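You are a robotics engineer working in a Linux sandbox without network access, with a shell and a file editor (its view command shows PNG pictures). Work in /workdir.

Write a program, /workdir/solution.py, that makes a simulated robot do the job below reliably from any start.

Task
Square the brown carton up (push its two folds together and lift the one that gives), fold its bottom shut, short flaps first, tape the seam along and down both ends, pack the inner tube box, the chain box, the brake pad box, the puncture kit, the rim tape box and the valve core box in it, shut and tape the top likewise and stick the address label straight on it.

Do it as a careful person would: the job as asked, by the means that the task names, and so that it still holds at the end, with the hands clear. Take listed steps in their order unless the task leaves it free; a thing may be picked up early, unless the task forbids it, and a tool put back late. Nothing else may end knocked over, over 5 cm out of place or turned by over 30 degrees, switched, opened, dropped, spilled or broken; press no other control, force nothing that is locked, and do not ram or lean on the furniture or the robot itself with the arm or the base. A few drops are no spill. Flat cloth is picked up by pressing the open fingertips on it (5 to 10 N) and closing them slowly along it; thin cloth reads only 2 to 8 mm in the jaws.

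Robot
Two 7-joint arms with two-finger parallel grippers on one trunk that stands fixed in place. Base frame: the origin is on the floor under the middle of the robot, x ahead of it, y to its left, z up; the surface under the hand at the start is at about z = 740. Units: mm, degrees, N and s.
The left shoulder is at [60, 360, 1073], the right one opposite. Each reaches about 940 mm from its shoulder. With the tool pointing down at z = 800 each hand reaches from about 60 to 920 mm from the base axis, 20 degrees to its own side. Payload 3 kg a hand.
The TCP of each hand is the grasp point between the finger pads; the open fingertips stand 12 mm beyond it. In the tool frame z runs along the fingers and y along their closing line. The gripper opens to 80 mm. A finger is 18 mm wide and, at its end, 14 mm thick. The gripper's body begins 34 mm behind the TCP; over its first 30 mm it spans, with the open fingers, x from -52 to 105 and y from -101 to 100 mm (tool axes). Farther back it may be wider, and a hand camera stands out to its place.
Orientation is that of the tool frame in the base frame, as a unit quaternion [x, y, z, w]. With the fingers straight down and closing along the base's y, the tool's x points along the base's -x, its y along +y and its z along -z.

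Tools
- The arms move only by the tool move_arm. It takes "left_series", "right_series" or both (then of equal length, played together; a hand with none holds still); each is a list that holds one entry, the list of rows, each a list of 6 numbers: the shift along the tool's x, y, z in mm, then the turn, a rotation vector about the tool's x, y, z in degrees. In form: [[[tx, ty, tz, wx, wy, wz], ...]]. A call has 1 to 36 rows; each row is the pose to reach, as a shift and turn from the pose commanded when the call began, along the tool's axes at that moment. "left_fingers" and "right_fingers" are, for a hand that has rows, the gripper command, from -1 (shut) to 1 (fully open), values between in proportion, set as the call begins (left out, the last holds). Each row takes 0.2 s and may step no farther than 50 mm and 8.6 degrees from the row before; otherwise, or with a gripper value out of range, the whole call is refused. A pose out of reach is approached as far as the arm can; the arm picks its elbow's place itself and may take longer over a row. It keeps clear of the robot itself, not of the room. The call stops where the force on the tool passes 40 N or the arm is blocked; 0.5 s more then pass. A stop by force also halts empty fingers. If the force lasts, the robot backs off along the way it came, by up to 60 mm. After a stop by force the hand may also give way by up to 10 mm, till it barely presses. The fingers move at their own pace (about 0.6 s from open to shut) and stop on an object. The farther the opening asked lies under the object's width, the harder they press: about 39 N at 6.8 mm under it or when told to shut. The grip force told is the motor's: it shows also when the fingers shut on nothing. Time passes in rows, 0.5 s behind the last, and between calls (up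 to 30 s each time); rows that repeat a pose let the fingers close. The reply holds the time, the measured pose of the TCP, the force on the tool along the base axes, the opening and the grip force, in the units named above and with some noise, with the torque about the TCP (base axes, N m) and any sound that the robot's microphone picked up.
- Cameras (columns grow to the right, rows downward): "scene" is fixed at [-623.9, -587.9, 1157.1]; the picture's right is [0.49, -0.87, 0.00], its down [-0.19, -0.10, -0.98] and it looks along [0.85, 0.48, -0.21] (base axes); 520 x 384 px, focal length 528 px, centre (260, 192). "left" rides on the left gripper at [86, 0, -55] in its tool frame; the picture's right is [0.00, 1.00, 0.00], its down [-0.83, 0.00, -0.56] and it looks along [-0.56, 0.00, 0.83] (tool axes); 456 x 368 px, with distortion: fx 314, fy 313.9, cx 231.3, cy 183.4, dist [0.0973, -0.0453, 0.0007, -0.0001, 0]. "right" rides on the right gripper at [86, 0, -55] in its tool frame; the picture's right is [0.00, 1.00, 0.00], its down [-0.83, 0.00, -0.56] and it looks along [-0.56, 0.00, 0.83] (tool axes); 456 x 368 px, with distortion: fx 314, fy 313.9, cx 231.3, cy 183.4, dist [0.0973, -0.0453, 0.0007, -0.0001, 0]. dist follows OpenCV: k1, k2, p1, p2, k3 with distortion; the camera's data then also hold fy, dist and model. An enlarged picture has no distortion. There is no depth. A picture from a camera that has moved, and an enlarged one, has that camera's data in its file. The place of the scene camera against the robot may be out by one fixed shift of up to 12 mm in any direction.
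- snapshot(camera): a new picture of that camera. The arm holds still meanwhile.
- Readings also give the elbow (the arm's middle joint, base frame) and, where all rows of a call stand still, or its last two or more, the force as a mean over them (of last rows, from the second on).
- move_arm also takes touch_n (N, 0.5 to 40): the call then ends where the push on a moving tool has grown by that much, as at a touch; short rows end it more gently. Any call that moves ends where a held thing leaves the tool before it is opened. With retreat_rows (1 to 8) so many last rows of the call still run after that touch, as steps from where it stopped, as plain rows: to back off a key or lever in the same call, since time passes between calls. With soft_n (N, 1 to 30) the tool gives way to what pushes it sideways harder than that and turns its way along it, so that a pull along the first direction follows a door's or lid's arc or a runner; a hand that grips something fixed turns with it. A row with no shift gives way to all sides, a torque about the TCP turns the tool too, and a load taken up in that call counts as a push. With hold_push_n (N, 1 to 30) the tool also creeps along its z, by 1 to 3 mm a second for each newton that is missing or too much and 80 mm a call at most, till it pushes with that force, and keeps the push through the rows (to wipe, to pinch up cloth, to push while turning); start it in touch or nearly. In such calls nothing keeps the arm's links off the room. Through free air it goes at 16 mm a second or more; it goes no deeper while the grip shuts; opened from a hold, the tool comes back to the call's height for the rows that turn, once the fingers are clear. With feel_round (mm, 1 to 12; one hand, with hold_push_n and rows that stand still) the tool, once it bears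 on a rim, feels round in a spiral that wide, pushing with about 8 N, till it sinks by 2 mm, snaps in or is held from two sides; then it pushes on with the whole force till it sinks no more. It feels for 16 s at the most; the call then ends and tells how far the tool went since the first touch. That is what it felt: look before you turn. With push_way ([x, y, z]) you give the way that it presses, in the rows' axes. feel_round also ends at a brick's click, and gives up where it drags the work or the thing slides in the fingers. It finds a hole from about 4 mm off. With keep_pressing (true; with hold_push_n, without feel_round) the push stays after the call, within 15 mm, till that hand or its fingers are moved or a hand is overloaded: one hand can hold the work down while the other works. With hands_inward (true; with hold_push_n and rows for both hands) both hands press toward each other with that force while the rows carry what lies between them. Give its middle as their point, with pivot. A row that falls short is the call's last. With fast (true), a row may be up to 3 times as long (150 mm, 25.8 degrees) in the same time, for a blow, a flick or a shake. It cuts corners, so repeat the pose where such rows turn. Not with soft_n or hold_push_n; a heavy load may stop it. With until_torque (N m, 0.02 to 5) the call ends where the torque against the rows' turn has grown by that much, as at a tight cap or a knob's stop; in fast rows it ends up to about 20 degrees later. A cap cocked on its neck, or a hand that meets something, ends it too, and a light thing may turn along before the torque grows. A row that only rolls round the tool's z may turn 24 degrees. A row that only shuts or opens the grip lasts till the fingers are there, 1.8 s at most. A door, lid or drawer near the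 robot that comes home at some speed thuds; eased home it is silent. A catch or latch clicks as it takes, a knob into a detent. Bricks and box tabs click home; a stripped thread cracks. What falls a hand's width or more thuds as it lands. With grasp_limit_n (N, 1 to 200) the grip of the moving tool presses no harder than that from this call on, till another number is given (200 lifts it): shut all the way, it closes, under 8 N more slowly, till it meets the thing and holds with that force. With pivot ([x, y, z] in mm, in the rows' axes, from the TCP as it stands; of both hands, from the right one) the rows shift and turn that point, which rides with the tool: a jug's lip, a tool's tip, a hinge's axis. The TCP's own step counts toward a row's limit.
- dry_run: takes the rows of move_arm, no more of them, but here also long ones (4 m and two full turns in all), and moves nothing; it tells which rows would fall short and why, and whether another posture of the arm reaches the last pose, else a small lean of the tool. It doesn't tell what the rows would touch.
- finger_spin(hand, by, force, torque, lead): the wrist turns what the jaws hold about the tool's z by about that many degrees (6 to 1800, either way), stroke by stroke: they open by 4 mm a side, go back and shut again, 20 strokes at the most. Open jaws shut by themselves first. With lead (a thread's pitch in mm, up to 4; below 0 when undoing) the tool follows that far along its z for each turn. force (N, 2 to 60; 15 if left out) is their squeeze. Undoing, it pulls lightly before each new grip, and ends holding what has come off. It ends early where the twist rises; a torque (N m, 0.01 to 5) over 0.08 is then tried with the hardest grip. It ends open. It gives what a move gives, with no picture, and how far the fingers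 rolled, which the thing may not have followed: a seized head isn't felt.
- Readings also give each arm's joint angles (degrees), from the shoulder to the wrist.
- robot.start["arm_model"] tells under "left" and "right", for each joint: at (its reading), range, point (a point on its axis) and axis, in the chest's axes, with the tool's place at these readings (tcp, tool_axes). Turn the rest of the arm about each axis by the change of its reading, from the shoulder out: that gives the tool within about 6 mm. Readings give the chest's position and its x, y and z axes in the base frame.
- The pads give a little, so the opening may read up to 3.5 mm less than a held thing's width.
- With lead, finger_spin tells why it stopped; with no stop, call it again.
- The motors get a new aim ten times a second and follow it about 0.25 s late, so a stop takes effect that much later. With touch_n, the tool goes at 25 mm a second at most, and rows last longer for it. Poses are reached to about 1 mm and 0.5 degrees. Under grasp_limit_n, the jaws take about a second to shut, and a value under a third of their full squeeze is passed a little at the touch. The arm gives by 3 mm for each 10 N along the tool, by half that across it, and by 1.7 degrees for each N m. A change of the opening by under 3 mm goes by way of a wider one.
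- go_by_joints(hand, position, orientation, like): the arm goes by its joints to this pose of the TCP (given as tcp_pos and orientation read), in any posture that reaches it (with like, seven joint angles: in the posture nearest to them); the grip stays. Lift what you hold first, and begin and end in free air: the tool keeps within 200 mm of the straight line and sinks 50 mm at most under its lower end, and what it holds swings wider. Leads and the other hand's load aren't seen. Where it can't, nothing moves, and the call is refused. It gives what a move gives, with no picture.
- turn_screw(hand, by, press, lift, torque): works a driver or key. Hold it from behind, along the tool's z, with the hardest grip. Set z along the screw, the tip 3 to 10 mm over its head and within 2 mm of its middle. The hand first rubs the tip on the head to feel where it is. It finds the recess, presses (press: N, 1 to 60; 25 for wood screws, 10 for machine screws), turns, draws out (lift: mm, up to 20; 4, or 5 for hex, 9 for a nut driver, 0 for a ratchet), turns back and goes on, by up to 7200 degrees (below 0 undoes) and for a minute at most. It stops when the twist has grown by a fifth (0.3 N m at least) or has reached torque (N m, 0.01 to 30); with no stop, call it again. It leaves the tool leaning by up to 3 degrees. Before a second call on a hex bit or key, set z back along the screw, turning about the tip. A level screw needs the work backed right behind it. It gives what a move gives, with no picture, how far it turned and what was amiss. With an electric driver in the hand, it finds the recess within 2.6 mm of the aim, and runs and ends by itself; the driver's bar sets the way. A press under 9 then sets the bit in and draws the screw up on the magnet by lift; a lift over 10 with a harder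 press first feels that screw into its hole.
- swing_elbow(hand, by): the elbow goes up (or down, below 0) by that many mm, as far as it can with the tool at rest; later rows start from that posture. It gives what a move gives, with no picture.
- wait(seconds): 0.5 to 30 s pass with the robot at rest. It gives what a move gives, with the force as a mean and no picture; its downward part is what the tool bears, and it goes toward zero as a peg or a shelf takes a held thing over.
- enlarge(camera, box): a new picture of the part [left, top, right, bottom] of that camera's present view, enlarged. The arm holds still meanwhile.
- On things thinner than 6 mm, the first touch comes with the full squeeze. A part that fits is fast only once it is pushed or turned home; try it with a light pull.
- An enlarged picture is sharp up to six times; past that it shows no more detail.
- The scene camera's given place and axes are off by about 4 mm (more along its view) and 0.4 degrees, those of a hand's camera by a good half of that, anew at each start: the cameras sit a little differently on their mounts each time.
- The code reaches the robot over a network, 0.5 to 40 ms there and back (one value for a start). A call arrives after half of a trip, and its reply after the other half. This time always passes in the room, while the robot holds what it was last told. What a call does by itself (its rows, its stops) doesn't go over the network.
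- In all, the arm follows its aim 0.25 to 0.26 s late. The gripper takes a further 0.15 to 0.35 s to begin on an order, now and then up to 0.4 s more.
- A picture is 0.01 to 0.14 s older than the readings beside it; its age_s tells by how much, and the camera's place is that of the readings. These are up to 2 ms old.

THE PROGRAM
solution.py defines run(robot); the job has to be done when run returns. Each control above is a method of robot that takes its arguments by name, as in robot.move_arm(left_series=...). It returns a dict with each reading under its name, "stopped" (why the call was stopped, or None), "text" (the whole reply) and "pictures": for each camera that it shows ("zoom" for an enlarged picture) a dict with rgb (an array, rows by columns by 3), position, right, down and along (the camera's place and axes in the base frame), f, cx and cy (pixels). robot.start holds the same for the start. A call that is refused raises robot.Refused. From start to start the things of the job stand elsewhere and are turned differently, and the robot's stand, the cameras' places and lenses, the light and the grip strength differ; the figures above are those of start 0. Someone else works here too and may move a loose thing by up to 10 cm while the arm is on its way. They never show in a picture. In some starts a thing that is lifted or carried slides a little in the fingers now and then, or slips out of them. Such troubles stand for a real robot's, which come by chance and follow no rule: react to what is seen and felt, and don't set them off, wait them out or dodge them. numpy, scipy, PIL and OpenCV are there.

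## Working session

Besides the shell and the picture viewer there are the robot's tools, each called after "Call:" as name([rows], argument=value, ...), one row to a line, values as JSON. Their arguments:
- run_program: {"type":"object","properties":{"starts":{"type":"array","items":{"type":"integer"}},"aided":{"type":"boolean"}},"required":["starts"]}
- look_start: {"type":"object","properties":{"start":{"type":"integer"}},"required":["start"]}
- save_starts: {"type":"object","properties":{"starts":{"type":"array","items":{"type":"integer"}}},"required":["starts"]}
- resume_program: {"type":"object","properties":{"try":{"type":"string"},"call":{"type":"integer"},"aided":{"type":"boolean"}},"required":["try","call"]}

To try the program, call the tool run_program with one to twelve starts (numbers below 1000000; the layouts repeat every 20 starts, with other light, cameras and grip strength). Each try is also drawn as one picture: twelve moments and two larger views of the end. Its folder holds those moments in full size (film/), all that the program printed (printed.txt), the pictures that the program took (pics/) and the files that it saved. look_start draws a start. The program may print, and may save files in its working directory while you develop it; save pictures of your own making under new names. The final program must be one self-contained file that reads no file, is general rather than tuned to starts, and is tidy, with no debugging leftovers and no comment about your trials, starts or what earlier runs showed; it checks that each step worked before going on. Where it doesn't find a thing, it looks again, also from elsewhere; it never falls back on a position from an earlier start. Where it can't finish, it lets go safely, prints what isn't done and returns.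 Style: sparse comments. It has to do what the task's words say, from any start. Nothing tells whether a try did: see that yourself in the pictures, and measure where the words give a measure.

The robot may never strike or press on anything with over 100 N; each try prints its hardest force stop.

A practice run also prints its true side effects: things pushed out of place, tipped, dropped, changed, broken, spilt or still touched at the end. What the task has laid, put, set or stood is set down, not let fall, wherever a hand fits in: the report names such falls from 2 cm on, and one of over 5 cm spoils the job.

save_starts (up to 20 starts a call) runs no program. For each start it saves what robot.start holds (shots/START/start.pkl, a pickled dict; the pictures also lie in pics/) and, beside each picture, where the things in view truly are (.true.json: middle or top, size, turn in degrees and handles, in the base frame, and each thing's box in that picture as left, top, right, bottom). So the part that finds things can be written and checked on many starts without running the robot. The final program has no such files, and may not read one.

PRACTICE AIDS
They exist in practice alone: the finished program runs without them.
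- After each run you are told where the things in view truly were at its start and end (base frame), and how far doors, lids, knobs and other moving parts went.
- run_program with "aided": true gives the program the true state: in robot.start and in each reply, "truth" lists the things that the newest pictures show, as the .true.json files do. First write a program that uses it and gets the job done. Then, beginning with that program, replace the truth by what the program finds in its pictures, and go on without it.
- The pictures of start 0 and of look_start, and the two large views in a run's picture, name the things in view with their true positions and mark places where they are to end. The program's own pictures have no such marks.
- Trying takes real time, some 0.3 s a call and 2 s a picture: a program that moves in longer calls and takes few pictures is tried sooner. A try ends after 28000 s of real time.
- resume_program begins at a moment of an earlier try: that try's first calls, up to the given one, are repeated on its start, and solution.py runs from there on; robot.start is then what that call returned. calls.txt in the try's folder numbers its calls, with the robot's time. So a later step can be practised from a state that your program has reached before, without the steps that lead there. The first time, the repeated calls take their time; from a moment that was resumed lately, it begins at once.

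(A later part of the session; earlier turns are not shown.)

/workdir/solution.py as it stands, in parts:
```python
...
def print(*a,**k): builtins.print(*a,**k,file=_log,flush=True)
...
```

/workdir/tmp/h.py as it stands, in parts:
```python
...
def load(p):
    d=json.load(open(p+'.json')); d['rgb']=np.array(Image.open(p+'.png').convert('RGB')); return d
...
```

View /workdir/tmp/m.png

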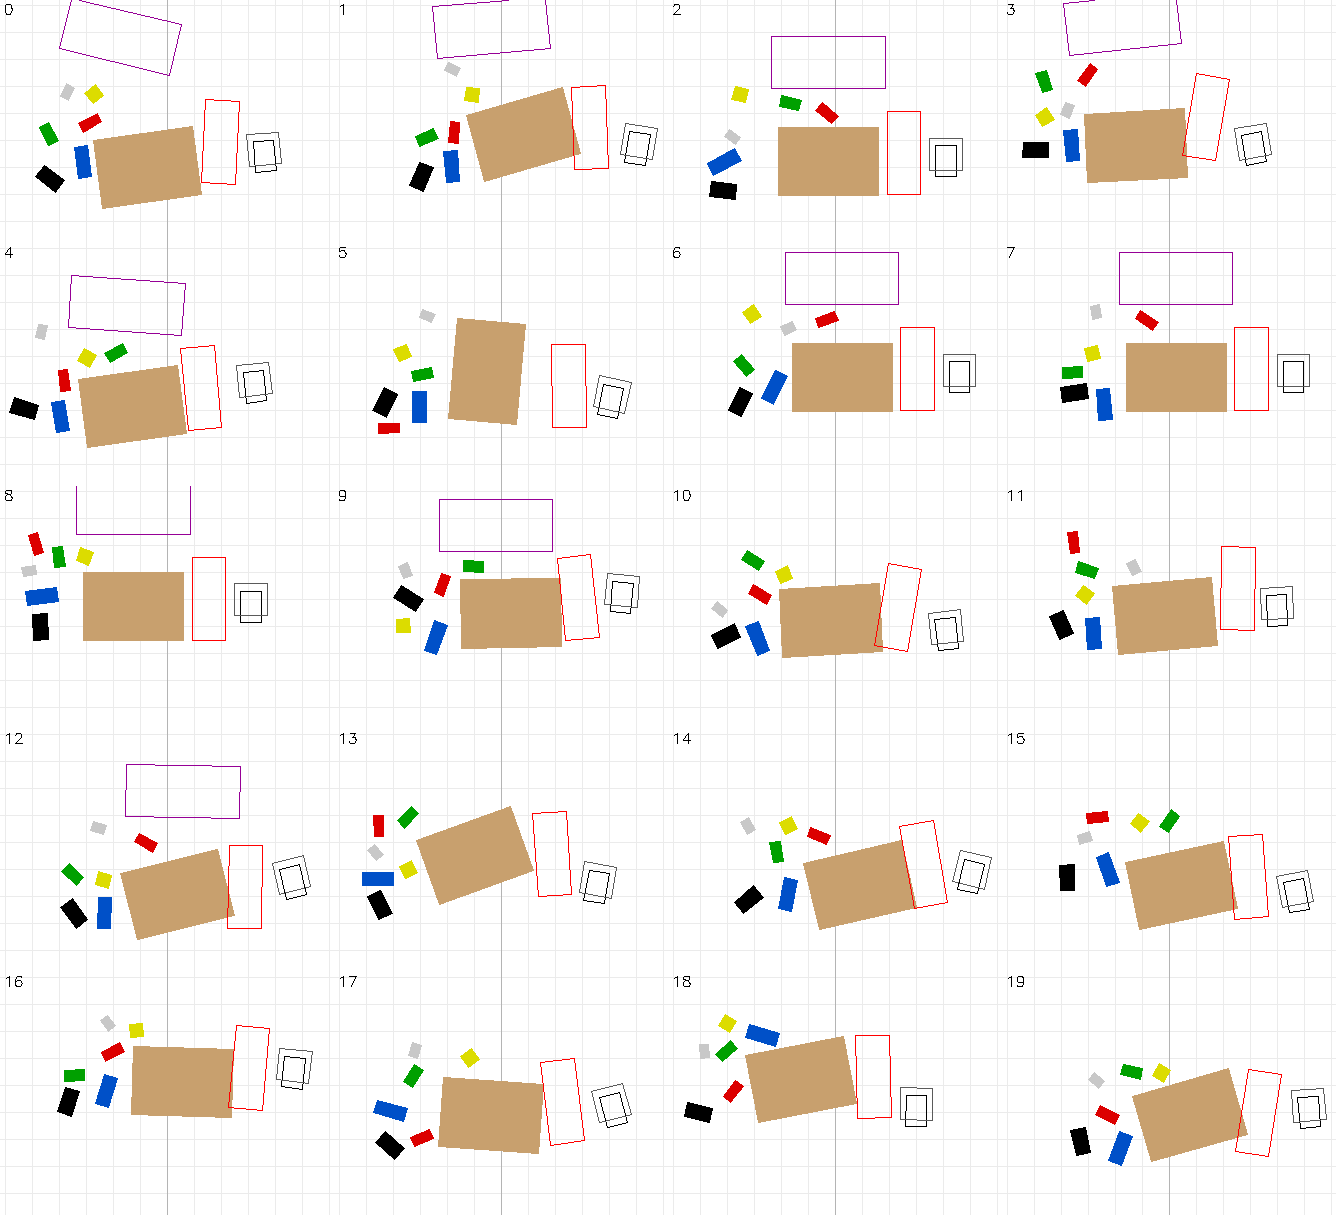

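```bash
cd /workdir; python3 - <<'E'
import json
L=json.load(open('tmp/lays.json'))
for k in ('address label','label feeder','red tape gun'): print(L['2'].get(k))
E
cat runs/049_start2/log.txt | cut -c1-220 | head -40; grep -h "run0" -A12 runs/045_start2/solution.py | head -40; ls runs/045_start2 runs/049_start2 | head -80
```

```text
{'name': 'address label', 'centre': [423.0, -410.0, 815.0], 'size': [76.0, 114.0, 0.0], 'yaw': -90.0, 'tilt': 0, 'foot_top_z': [814.0, 816.0]}
{'name': 'label feeder', 'centre': [449.0, -410.0, 777.0], 'size': [120.0, 118.0, 75.0], 'yaw': -90.0, 'tilt': 0, 'foot_top_z': [740.0, 815.0]}
{'name': 'red tape gun', 'centre': [452.0, -254.0, 769.0], 'size': [307.0, 125.0, 58.0], 'yaw': 0.0, 'tilt': 0, 'foot_top_z': [740.0, 798.0], 'handles': [[358.0, -272.0, 769.0]]}
a0 [ 374.3 -418.4  825.5] [0.9 0.3 0.7] 23.8 [([423.0, -410.0, 816.0], [76.0, 114.0, 0.0], -90.0, 0, [815.0, 817.0])]
a1 [ 375.4 -419.   830.9] [ 1.1 -1.   0.8] 13.6 [([427.0, -411.0, 821.0], [76.0, 114.0, 0.0], -90.0, 7, [815.0, 827.0])]
a2 [ 379.1 -418.1  838.8] [-0.9  0.1 -0.4] 7.9 [([430.0, -411.0, 826.0], [76.0, 114.0, 0.0], -90.0, 0, [815.0, 837.0])]
a3 [ 387.3 -418.2  850.2] [-0.7 -0.5 -0.4] 7.9 [([435.0, -411.0, 831.0], [76.0, 114.0, 0.0], -90.0, 0, [815.0, 847.0])]
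a4 [ 390.2 -418.7  853.7] [-0.5  0.2  0.5] 0.4 [([442.0, -410.0, 833.0], [76.0, 114.0, 0.0], -90.0, 7, [815.0, 850.0])]
a4 [ 419.4 -418.4 1041.5] [ 0.2  0.9 -0.6] 0.6 [([452.0, -410.0, 990.0], [76.0, 114.0, 0.0], -90.0, 60, [941.0, 1038.0])]
 left [324.1 135.7 976.9] z [0.37, -0.35, -0.86] F [-0.1  0.   0.4] T [-0.02, 0.01, 0.01] gap 50.5 0.1 q [-1, -57, 60, 174, 86, 39, -58] | None
 right [446.4  15.1 951. ] z [-0.22, 0.8, -0.56] F [-0.8 -0.5  0.7] T [0.02, 0.01, -0.02] gap 0.6 38.7 q [0, 10, 33, 134, 76, 49, -1] | None
b0 [446.4  15.1 951. ] [-0.8 -0.5  0.7] 0.6 [([462.0, 44.0, 899.0], [76.0, 114.0, 0.0], -43.0, 61, [850.0, 948.0])]
b1 [446.3  13.7 937.1] [-0.4  0.   0.2] 0.6 [([467.0, 47.0, 889.0], [76.0, 114.0, 0.0], -43.0, 52, [844.0, 934.0])]
b2 [430.8  -5.  919.1] [-1.5 -0.3  0.2] 0.6 [([456.0, 34.0, 880.0], [76.0, 114.0, 0.0], -43.0, 38, [844.0, 916.0])]
b3 [422.4 -12.4 895.4] [-0.4  1.7 -0.9] 0.6 [([450.0, 29.0, 868.0], [76.0, 114.0, 0.0], -43.0, 19, [844.0, 892.0])]
b4 [420.6 -15.8 882.2] [-2.9  0.3 16.6] 0.6 [([449.0, 26.0, 862.0], [76.0, 114.0, 0.0], -43.0, 1, [845.0, 879.0])]
 left [445.4  55.  859.6] z [0.56, -0.52, -0.64] F [ 1.5 -1.2 16.7] T [-0.08, -0.09, -0.02] gap 10.7 0.1 q [-53, -56, 106, 149, 151, 44, -105] | None
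 right [420.9 -15.8 881.3] z [-0.28, 0.73, -0.62] F [-1.5  1.8 12.7] T [0.12, -0.34, -0.04] gap 0.6 39.1 q [1, 16, 31, 138, 71, 46, 1] | None
    C[475.0, -8.0, 792.0] y-133.0 t90 btf=90.2 bw=92.6 ftf=90.2 ltf=89.9 lw=87.4 rtf=89.9 rw=87.4
    C[475.0, -8.0, 792.0] y-133.0 t90 btf=90.2 bw=92.6 ftf=90.3 ltf=89.9 lw=87.4 rtf=89.9 rw=87.4
 L [445.4  55.2 859.7] [-0.3 -0.1 15.8] R [421.1 -15.4 881.8] [0.  0.7 0.1]
 L [445.4  55.2 859.6] [ 0.1 -0.2 16.6] R [449.6 -71.3 878.8] [-0.4  1.   0.1]
    C[475.0, -8.0, 792.0] y-133.0 t90 address label[443.0, 20.0, 846.0] y-43.0 t0 btf=90.2 bw=92.6 ftf=90.3 label feeder[449.0, -410.0, 777.0] y-90.0 t0 ltf=90 lw=87.4 rtf=90 rw=87.4
c3 [ 450.6  -73.1 1027.6] [-0.2  0.2  0.1] 26.5 [([443.0, 20.0, 846.0], [76.0, 114.0, 0.0], -43.0, 0, [844.0, 847.0])]
def run0(robot):
    b=Bot(robot); sync(b)
    C=(A(401,-4,740),rot(Z,84.5))
    shorts(b,C,97,-66,135)
    b.move(left=(A(330,120,1040),DOWN),right=[(A(480,-200,1040),rot(Z,90)@DOWN),(A(480,-100,1040),rot(Z,174)@DOWN)])
    longs_top(b,C)
    D=(A(415,45,740),rot(Z,47))
    carry(b,C,D,101)
    G=(A(591,-304,770),rot(Z,-1))
    b.move(right=[(A(450,-250,1100),lean(az(-90),0))])
    pickgun(b,G)
    holdflaps(b,D,101,-60,38)
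    tape(b,D,101)
--
    try: run0(robot)
    except Abort: print('aborted')
runs/045_start2:
c0.json
c0.png
c1.json
c1.png
calls.txt
end.json
end.png
film
film.png
h.json
h.png
h38.json
h38.png
h54.json
h54.png
h65.json
h65.png
h77.json
h77.png
h90.json
h90.png
k0.json
k0.png
kleft0.json
kleft0.png
kleft190.json
kleft190.png
kleft58.json
kleft58.png
kleft92.json
kleft92.png
kright0.json
kright0.png
kright190.json
kright190.png
kright58.json
kright58.png
kright92.json
kright92.png
kz.json
kz.png
log.txt
pics
printed.txt
s-2.json
s-2.png
s135.json
s135.png
solution.py
sz.json
sz.png
ta.json
ta.png
tb.json
tb.png

runs/049_start2:
a0.json
a0.png
a1.json
a1.png
a2.json
a2.png
a3.json
a3.png
a4.json
a4.png
b0.json
b0.png
b1.json
b1.png
b2.json
b2.png
b3.json
b3.png
b4.json
b4.png
c0.json
c0.png
```

```bash
cd /workdir; for r in 027 039 040 041 042 045; do echo == $r; sed -n '/^def run0/,/^def run(/p' runs/${r}_start2/solution.py | head -24 | cut -c1-260; done; cat runs/039_start2/log.txt | cut -c1-200 | head -90
```

```text
== 027
def run0(robot):
    b=Bot(robot)
    H=shortH((A(397.5,18,740),rot(Z,-1)),173)
    b.move(left=H(1,50,60,20),right=H(-1,50,60,20),lf=80,rf=80)
    for top in (135,145,152,160,168):
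        al=list(range(60,top,10))+[top]
        b.move(left=[H(1,a) for a in al],right=[H(-1,a) for a in al],step=10,hold=4); FF(b,top); tr(b,name='f%d'%top)
        al=list(range(top,49,-10))
        b.move(left=[H(1,a) for a in al],right=[H(-1,a) for a in al],step=10,hold=4); tr(b)
    b.move(left=H(1,0,160,50),right=H(-1,0,160,50)); tr(b,name='g')
def run(robot):
== 039
def run0(robot):
    b=Bot(robot); sync(b)
    b.move(left=(A(400,250,1100),DOWN))
    putgun(b,(A(592,-302,770),np.eye(3)))
    C=(A(416,48,740),rot(Z,46)); D=(A(400,20,740),rot(Z,90))
    yaw2(b,C,D,150)
    flip(b,D,A(400,0,740))
def run(robot):
== 040
def run0(robot):
    b=Bot(robot); sync(b)
    D=(A(400,20,740),rot(Z,90))
    flip(b,D,A(400,0,740))
def run(robot):
== 041
def run0(robot):
    b=Bot(robot); sync(b)
    C=(A(400,1,740),rot(Z,87.5))
    b.move(left=(A(330,120,1040),DOWN),right=[(A(480,-200,1040),rot(Z,90)@DOWN),(A(480,-100,1040),rot(Z,177)@DOWN)]); b.show()
    splay(b,C,'long',115); b.show()
    b.move(left=[(A(330,200,1040),DOWN),(A(400,200,1040),lean(Y,0))],right=[(A(480,-200,1040),rot(Z,177)@DOWN),(A(400,-200,1040),lean(-Y,0))]); b.show()
    splay(b,C,'short',120); b.show()
    run_home(b,C); tr(b,'box','kit',name='end')
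def run(robot):
== 042
def run0(robot):
    b=Bot(robot); sync(b); b.lax=1
    C=(A(400,4.5,740),rot(Z,86.5))
    b.move(right=(A(400,-330,1060),DOWN))
    for n,xy,yaw in (('puncture kit',(638,167),-103),('rim tape box',(671,353),77),('valve core box',(512,381),-127),('brake pad box',(600,31),-131),('inner tube box',(420,412),117),('chain box',(314,415),84)):
        pack(b,C,n,xy,yaw)
    run_home(b,C); tr(b,name='end')
def run(robot):
== 045
def run0(robot):
    b=Bot(robot); sync(b)
    C=(A(401,-4,740),rot(Z,84.5))
    shorts(b,C,97,-66,135)
    b.move(left=(A(330,120,1040),DOWN),right=[(A(480,-200,1040),rot(Z,90)@DOWN),(A(480,-100,1040),rot(Z,174)@DOWN)])
    longs_top(b,C)
    D=(A(415,45,740),rot(Z,47))
    carry(b,C,D,101)
    G=(A(591,-304,770),rot(Z,-1))
    b.move(right=[(A(450,-250,1100),lean(az(-90),0))])
    pickgun(b,G)
    holdflaps(b,D,101,-60,38)
    tape(b,D,101)
    b.move(left=(A(400,250,1100),DOWN))
    putgun(b,G); tr(b,name='end')
def run(robot):
STOP stopped in row 6 (right hand): the force on the tool changed by as much as was asked; the 
    C[361.0, 101.0, 866.0] y-133.0 t90 bw=92.5 fbf=90.4 lbf=94.5 rbf=96.5 red tape gun[451.0, -256.0, 769.0] y-1.0 t0 rw=87.5
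clamp L [503.4 140.3 907.7] [ 6.8  9.3 -0.9] R [330.2 -42.4 905.2] [-7. -9.  1.]
 L [400.5 146.3 906.6] [-1.7 12.4  0.7] R [ 402.2 -105.1  906.3] [ -0.1 -13.    0.1]
    C[325.0, 21.0, 866.0] y-88.0 t90 bbf=90.3 fbf=90.4 ltf=-0 lw=87.5 rbf=96.5 rtf=-0 rw=87.5
clamp L [400.9 148.5 856.3] [ 0.5 12.3  1.2] R [ 402.2 -107.4  855.6] [  0.3 -13.9   0. ]
 left [400.9 148.5 856.3] z [-0.0, -0.93, -0.37] F [ 0.5 12.3  1.2] T [-0.06, 0.01, -0.07] gap 50.2 0.7 q [17, 12, -8, 154, 94, 68, -164] | None
 right [ 402.2 -107.4  855.6] z [0.0, 0.93, -0.38] F [  0.3 -13.9   0. ] T [0.04, 0.0, 0.06] gap 49.9 0.1 q [109, -74, -112, 160, 5, 1, -110] | None
 left [400.4 136.8 928.4] z [0.01, -1.0, 0.0] F [ 0.3 13.7 -0.5] T [0.05, 0.06, 0.07] gap 50.1 0.3 q [11, 12, -8, 154, 94, 91, -76] | None
 right [ 401.8 -114.6  927.7] z [-0.0, 1.0, -0.01] F [  0.  -13.7  -0.4] T [0.02, -0.02, 0.11] gap 49.9 0.4 q [99, -77, -104, 158, 43, 21, -53] | None
    C[417.0, 11.0, 1004.0] y-89.0 t178 bbf=90.2 bw=92.5 fbf=90.4 ltf=-0 lw=87.5 rbf=95.2 rtf=-0 rw=87.5
 left [402.1 128.6 950.6] z [-0.0, -0.91, -0.42] F [-0.4 33.9 -0.2] T [-0.08, 0.05, -0.27] gap 50.1 0.0 q [-85, 48, 98, 161, 54, 19, -130] | None
 right [ 403.6 -127.4  952. ] z [0.0, 0.9, -0.43] F [ -0.7 -33.6  -0.2] T [0.08, -0.02, 0.32] gap 49.9 0.1 q [95, -63, -91, 165, 12, 10, -100] | None
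    C[328.0, 1.0, 961.0] y-88.0 t90 bbf=90.1 bw=92.5 fbf=90.3 ltf=-0 lw=87.5 rbf=94.4 rtf=-0 rw=87.5
STOP stopped in row 6 (left hand): the force on the tool passed its limit at 57 N (the readings
 left [403.6 128.7 856.7] z [0.0, -0.91, -0.42] F [0.8 8.8 4.1] T [-0.17, 0.13, -0.19] gap 50.1 0.1 q [-70, 59, 77, 157, 55, 10, -146] | stopped in row 6 (left hand): the force on the tool passed its 
 right [ 405.3 -128.   854.6] z [0.0, 0.91, -0.42] F [ 0.5 -7.3  4.9] T [0.07, 0.12, 0.26] gap 49.9 0.3 q [106, -69, -110, 161, 8, 4, -112] | stopped in row 6 (left hand): the force on the tool passed
    C[328.0, 0.0, 866.0] y-87.0 t90 bbf=90.1 fbf=90.3 ltf=-0 lw=87.5 rbf=94.4 rtf=-0 rw=87.5
aborted
```

```bash
cd /workdir; cat runs/040_start2/log.txt | cut -c1-200; cat runs/045_start2/log.txt | cut -c1-170 | sed -n '1,200p' | awk 'NR<=130' | grep -v "^ *C\[" | tail -75
```

```text
clamp L [401.7 148.1 855.3] [ 0.4 12.5 -0.3] R [ 401.  -107.8  856.7] [  0.4 -13.   -0.9]
 left [401.7 148.1 855.3] z [0.0, -0.93, -0.38] F [ 0.4 12.5 -0.3] T [-0.04, 0.01, -0.05] gap 50.0 0.1 q [17, 12, -8, 153, 94, 68, -164] | None
 right [ 401.  -107.8  856.7] z [0.0, 0.92, -0.38] F [  0.4 -13.   -0.9] T [0.07, 0.05, 0.15] gap 49.9 0.0 q [108, -74, -112, 160, 4, 1, -110] | None
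 left [401.3 136.1 928.3] z [0.0, -1.0, -0.01] F [-0.1 13.5  0.2] T [-0.04, 0.04, -0.08] gap 50.0 0.2 q [11, 12, -8, 154, 94, 90, -75] | None
 right [ 400.7 -115.2  928.6] z [0.01, 1.0, 0.0] F [  0.2 -14.2  -0.6] T [0.02, 0.01, 0.03] gap 50.2 0.5 q [98, -78, -104, 159, 43, 21, -53] | None
    C[418.0, 10.0, 1005.0] y-90.0 t177 bbf=90.2 bw=92.5 fbf=90.4 lbf=93.1 ltf=-0 lw=87.5 rbf=95.1 rtf=-0 rw=87.5
 left [401.  128.4 933.5] z [-0.0, -0.9, -0.43] F [-1.  13.3  0. ] T [-0.01, 0.08, -0.26] gap 50.2 0.7 q [16, -4, -2, 157, 90, 61, 30] | None
 right [ 400.8 -128.1  934.7] z [0.0, 0.9, -0.43] F [  2.5 -13.8  -0.8] T [0.05, -0.04, -0.03] gap 50.2 0.1 q [98, -41, -83, 160, 67, 24, 39] | None
    C[477.0, -1.0, 912.0] y-93.0 t90 bbf=90.2 bw=92.5 fbf=90.4 lbf=92.1 ltf=-0 lw=87.5 rbf=93.5 rtf=-0 rw=87.5
 left [401.2 128.  813. ] z [-0.0, -0.91, -0.42] F [ 0.9 11.3  8.2] T [-0.15, 0.28, -0.32] gap 50.2 0.1 q [17, 20, -3, 150, 99, 64, 12] | None
 right [ 399.9 -128.2  813.9] z [0.01, 0.91, -0.42] F [  0.9 -15.3  11.9] T [0.2, -0.06, -0.04] gap 50.2 0.5 q [119, -57, -112, 152, 71, 15, 16] | None
    C[477.0, -1.0, 792.0] y-93.0 t90 bw=92.5 fbf=90.3 lbf=91.7 ltf=-0 lw=87.5 rbf=93.4 rtf=-0 rw=87.5
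 left [ 401.9  220.4 1039.2] z [0.0, 0.0, -1.0] F [ 0.  -0.9 -0.1] T [-0.02, 0.04, 0.03] gap 50.0 0.0 q [13, -30, 10, 153, 6, 57, 18] | None
 right [ 399.5 -220.9 1039.1] z [-0.0, -0.0, -1.0] F [ 0.3  0.7 -0.4] T [0.0, 0.01, -0.02] gap 49.9 0.0 q [55, -35, -32, 152, -20, 60, 39] | None
-2 L [418.9 163.5 885. ] [0.1 1.6 1. ] R [ 386.1 -170.   885.5] [ 1.1 -1.5 -0.1]
135 L [415.1 121.4 817.1] [-0.8 -4.2  3.1] R [ 390.9 -127.3  817.2] [0.6 4.9 0.8]
 L [354.3   1.9 850.3] [2.3 0.5 2.6] R [577.4 -20.6 949.4] [ 0.3 -0.4  0.6]
-42 L [353.9   1.9 850.3] [-0.3 -0.4  2.5] R [530.3 -16.1 875.3] [ 0.6 -0.8 -1. ]
-8 L [353.7   1.8 850.1] [-0.6  1.2  2.5] R [501.  -12.3 897. ] [ 2.1  0.5 -0.8]
90 L [353.8   1.7 850.1] [0.4 0.7 2.1] R [439.5  -6.5 864.1] [ 2.5 -1.2  5.5]
 L [353.8   1.8 850.1] [0.5 0.1 0.8] R [438.8  -6.5 859.9] [ 4.8 -1.8  6.9]
-42 L [276.    8.5 874.5] [-0.1  0.6 -0.3] R [438.3  -6.2 859.7] [ 2.4 -0.4  6.5]
-8 L [304.4   5.6 894.1] [-2.1 -0.1 -1.4] R [438.3  -6.2 859.7] [ 3.3 -0.5  6.2]
90 L [366.9  -0.8 860.5] [-4.2  0.   5.3] R [438.1  -6.1 859.7] [2.4 1.  6.4]
 L [367.   -0.8 859.3] [-5.5  1.4  8.8] R [438.1  -6.1 859.6] [ 2.1 -0.8  4.4]
clamp 3.4 L [312.4   5.2 824.9] [-12.6   2.3  -1.3] R [494.5 -13.7 828.2] [10.7  0.  -0.2]
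 L [351.2 107.5 827.1] [-7.1  5.7  1.3] R [485.1 -17.7 829.6] [ 7.3 -6.3  3.8]
 left [351.2 107.5 827.1] z [0.31, -0.28, -0.91] F [-7.1  5.7  1.3] T [0.04, 0.06, -0.12] gap 79.9 0.4 q [-38, -57, 104, 159, 119, 44, -76] | None
 right [485.1 -17.7 829.6] z [-0.3, 0.29, -0.91] F [ 7.3 -6.3  3.8] T [0.02, -0.01, -0.13] gap 79.4 0.0 q [150, -55, -117, 122, -36, 44, -84] | None
 right [ 409.2 -265.8  775. ] z [0.0, -0.13, -0.99] F [1.  1.8 5.3] T [0.34, 0.04, 0.03] gap 22.6 39.1 q [50, 17, -28, 159, 8, 8, 16] | None
 right [ 409.  -266.3  833. ] z [-0.0, -0.14, -0.99] F [-0.7  0.5 -4.1] T [-0.08, 0.27, -0.02] gap 22.1 39.5 q [68, 3, -52, 161, -16, 20, 32] | None
38 L [376.6   1.2 905.3] [0.2 0.9 0.1] R [ 408.5 -266.4 1073.8] [ 0.   0.5 -4.5]
54 L [376.9   1.2 891.5] [0.5 0.2 1.1] R [ 408.6 -266.5 1073.8] [ 0.5 -0.3 -3.8]
65 L [376.9   0.9 882.2] [ 0.6 -2.4  4.1] R [ 408.6 -266.6 1073.8] [-1.2 -0.5 -4.1]
77 L [377.9   0.9 870.4] [-0.2 -1.4  4.5] R [ 408.5 -266.5 1073.8] [ 0.9  0.4 -2.8]
90 L [377.    1.6 858.5] [1.3 0.  5.4] R [ 408.6 -266.5 1073.8] [ 0.5 -0.8 -4.9]
-4 L [377.1   1.5 856.7] [-1.4  0.9  9. ] R [ 408.4 -266.5 1073.9] [-0.2  0.6 -3.1]
-6 L [377.2   1.5 856.5] [-4.3  2.2 16.5] R [ 408.3 -266.4 1073.9] [ 0.3  1.  -4.8]
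in [134.1  -1.5 -49.6] F [-1.4  0.8  0.7] T 0.17 L [-0.5  4.2 17.8] 22.1
129.5 [131.8  -1.5 -49.6] F [-0.6  0.3  0.5] T 0.08 L [-1.7  3.2 17.2] 22.1
127.0 [128.9  -1.1 -49.9] F [-0.1 -0.9 -0.2] T 0.09 L [-0.5  3.6 16.8] 22.1
124.5 [127.5  -1.3 -50.6] F [1.3 0.  0.7] T -0.13 L [-1.5  2.9 17.6] 22.1
122.0 [127.1  -0.6 -51.5] F [3.6 0.2 0.3] T -0.47 L [-1.6  4.2 18.3] 22.1
119.5 [127.   -0.6 -51. ] F [ 4.9  0.6 -0.1] T -0.71 L [-1.5  4.1 17.5] 22.1
up [126.2  -0.4   0.6] F [ 3.8  0.7 -0.4] T -0.72 L [-1.8  3.4 17.1] 22.1
arc [114.4   0.1  15.8] F [2.1 1.  5.2] T -0.19 L [-0.9  3.1 16.6] 22.1
100 [101.   -0.7  16.5] F [0.8 0.2 7. ] T 0.20 L [-1.3  3.9 16.4] 22.1
88 [89.3 -1.3 16.4] F [0.9 0.3 6.9] T 0.21 L [-0.5  5.  17.1] 22.1
76 [78.  -1.1 16.2] F [ 0.3 -0.3 11.7] T 0.21 L [-0.4  2.8 17.9] 22.1
40 [40.7 -1.1 16.3] F [ 0.4 -0.3  7.4] T 0.18 L [-1.  -0.8 25.1] 22.1
0 [ 0.6 -1.  16.2] F [0.1 0.4 8.2] T 0.02 L [-1.4  0.  26. ] 22.1
-40 [-37.   -1.4  16.1] F [ 0.7 -0.   8.4] T -0.22 L [-1.4 -0.4 24.5] 22.1
-80 [-77.9  -1.2  16. ] F [ 0.6 -0.3  6.4] T -0.44 L [-0.4 -0.5 24.7] 22.1
-104 [-102.5    0.2   15.5] F [0.4 0.2 5.3] T -0.36 L [-1.5 -0.6 24.9] 22.1
corner [-133.8    0.4  -26.6] F [ 0.1 -0.4  0.7] T 0.23 L [-0.8  0.3 25.5] 22.1
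-133.5 [-131.5    0.7  -26.8] F [ 0.1 -0.2 -0.7] T 0.33 L [-0.5  0.7 25.2] 22.1
-132.0 [-130.6   -0.2  -26.3] F [-0.4  0.  -0.4] T 0.26 L [-1.1  0.1 25. ] 22.1
-130.5 [-129.    -0.2  -26.5] F [ 0.6 -0.2  0.5] T 0.28 L [-1.4  0.3 25.3] 22.1
-129.0 [-127.2   -0.3  -25.9] F [-0.1  0.2 -0.1] T 0.28 L [-1.4 -0.4 25.3] 22.1
-127.5 [-127.1   -0.5  -26.7] F [-0.6  0.4  0.3] T 0.34 L [-1.   0.3 25.9] 22.1
-126.0 [-126.9    0.1  -27.8] F [-3.1 -0.7  1.3] T 0.56 L [ 0.3  0.4 25.7] 22.1
-21 [-127.     0.1  -22. ] F [-3.   0.2 -0.9] T 0.65 L [-1.  -0.5 25.3] 22.1
-27 [-126.7    0.7  -26.8] F [-3.7 -0.9  1.5] T 0.63 L [-1.2 -1.  24.5] 22.1
-34 [-126.6    1.   -33.7] F [-5.4  0.3  0.6] T 0.64 L [-0.4  0.4 25.3] 22.1
-42 [-126.6    1.   -42.1] F [-2.   0.5  1.5] T 0.50 L [-0.4  0.  25.4] 22.1
-50 [-126.5    1.7  -50.8] F [-4.8 -0.5  1.4] T 0.72 L [-0.  -0.6 25. ] 22.1
 right [ 239.1 -145.2  922. ] z [-0.73, 0.68, 0.0] F [-2.9 -3.8 -2.8] T [-0.54, 0.48, 0.09] gap 22.1 39.3 q [39, 16, -27, 152, 57, 104, -47] | None
50 [-126.8   -0.2  -49.8] F [-3.   0.9  0.3] T 0.69 L [-1.4  0.  24.8] 22.1
44 [-126.8    0.1  -50.7] F [-3.1  0.1 -1. ] T 0.75 L [-0.6  0.4 26.1] 22.1
40 [-127.2   -0.   -50.3] F [-3.3 -0.3 -1.3] T 0.81 L [-0.7  1.  25.6] 22.1
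36 [-128.7   -0.3  -51.2] F [-5.3 -0.3  0.3] T 1.01 L [-0.3  0.3 25.2] 22.1
32 [-129.3    1.1  -49.8] F [-10.4  -2.    7.8] T 0.98 L [-1.6  0.1 23.8] 22.2
28 [-133.     1.9  -49.2] F [-11.6  -1.    7. ] T 1.07 L [ 0.6 -1.2 24.8] 22.2
24 [-135.6    1.7  -48.4] F [-8.4 -0.4  7.4] T 0.73 L [-0.4  0.2 25. ] 22.4
20 [-139.8    1.1  -47.2] F [-12.5  -0.3  14.4] T 1.02 L [ 0.5 -0.1 23.5] 22.4
out [-158.2   -1.9  -49.6] F [-0.1  0.4 -0.2] T 0.16 L [-1.9 -0.8 27.1] 22.0
up [-158.2   -1.1   82.9] F [-0.4  0.1  0.2] T 0.20 L [-1.  -1.2 27. ] 22.0
STOP stopped in row 6 (right hand): the force on the tool changed by as much as was asked; the 
```

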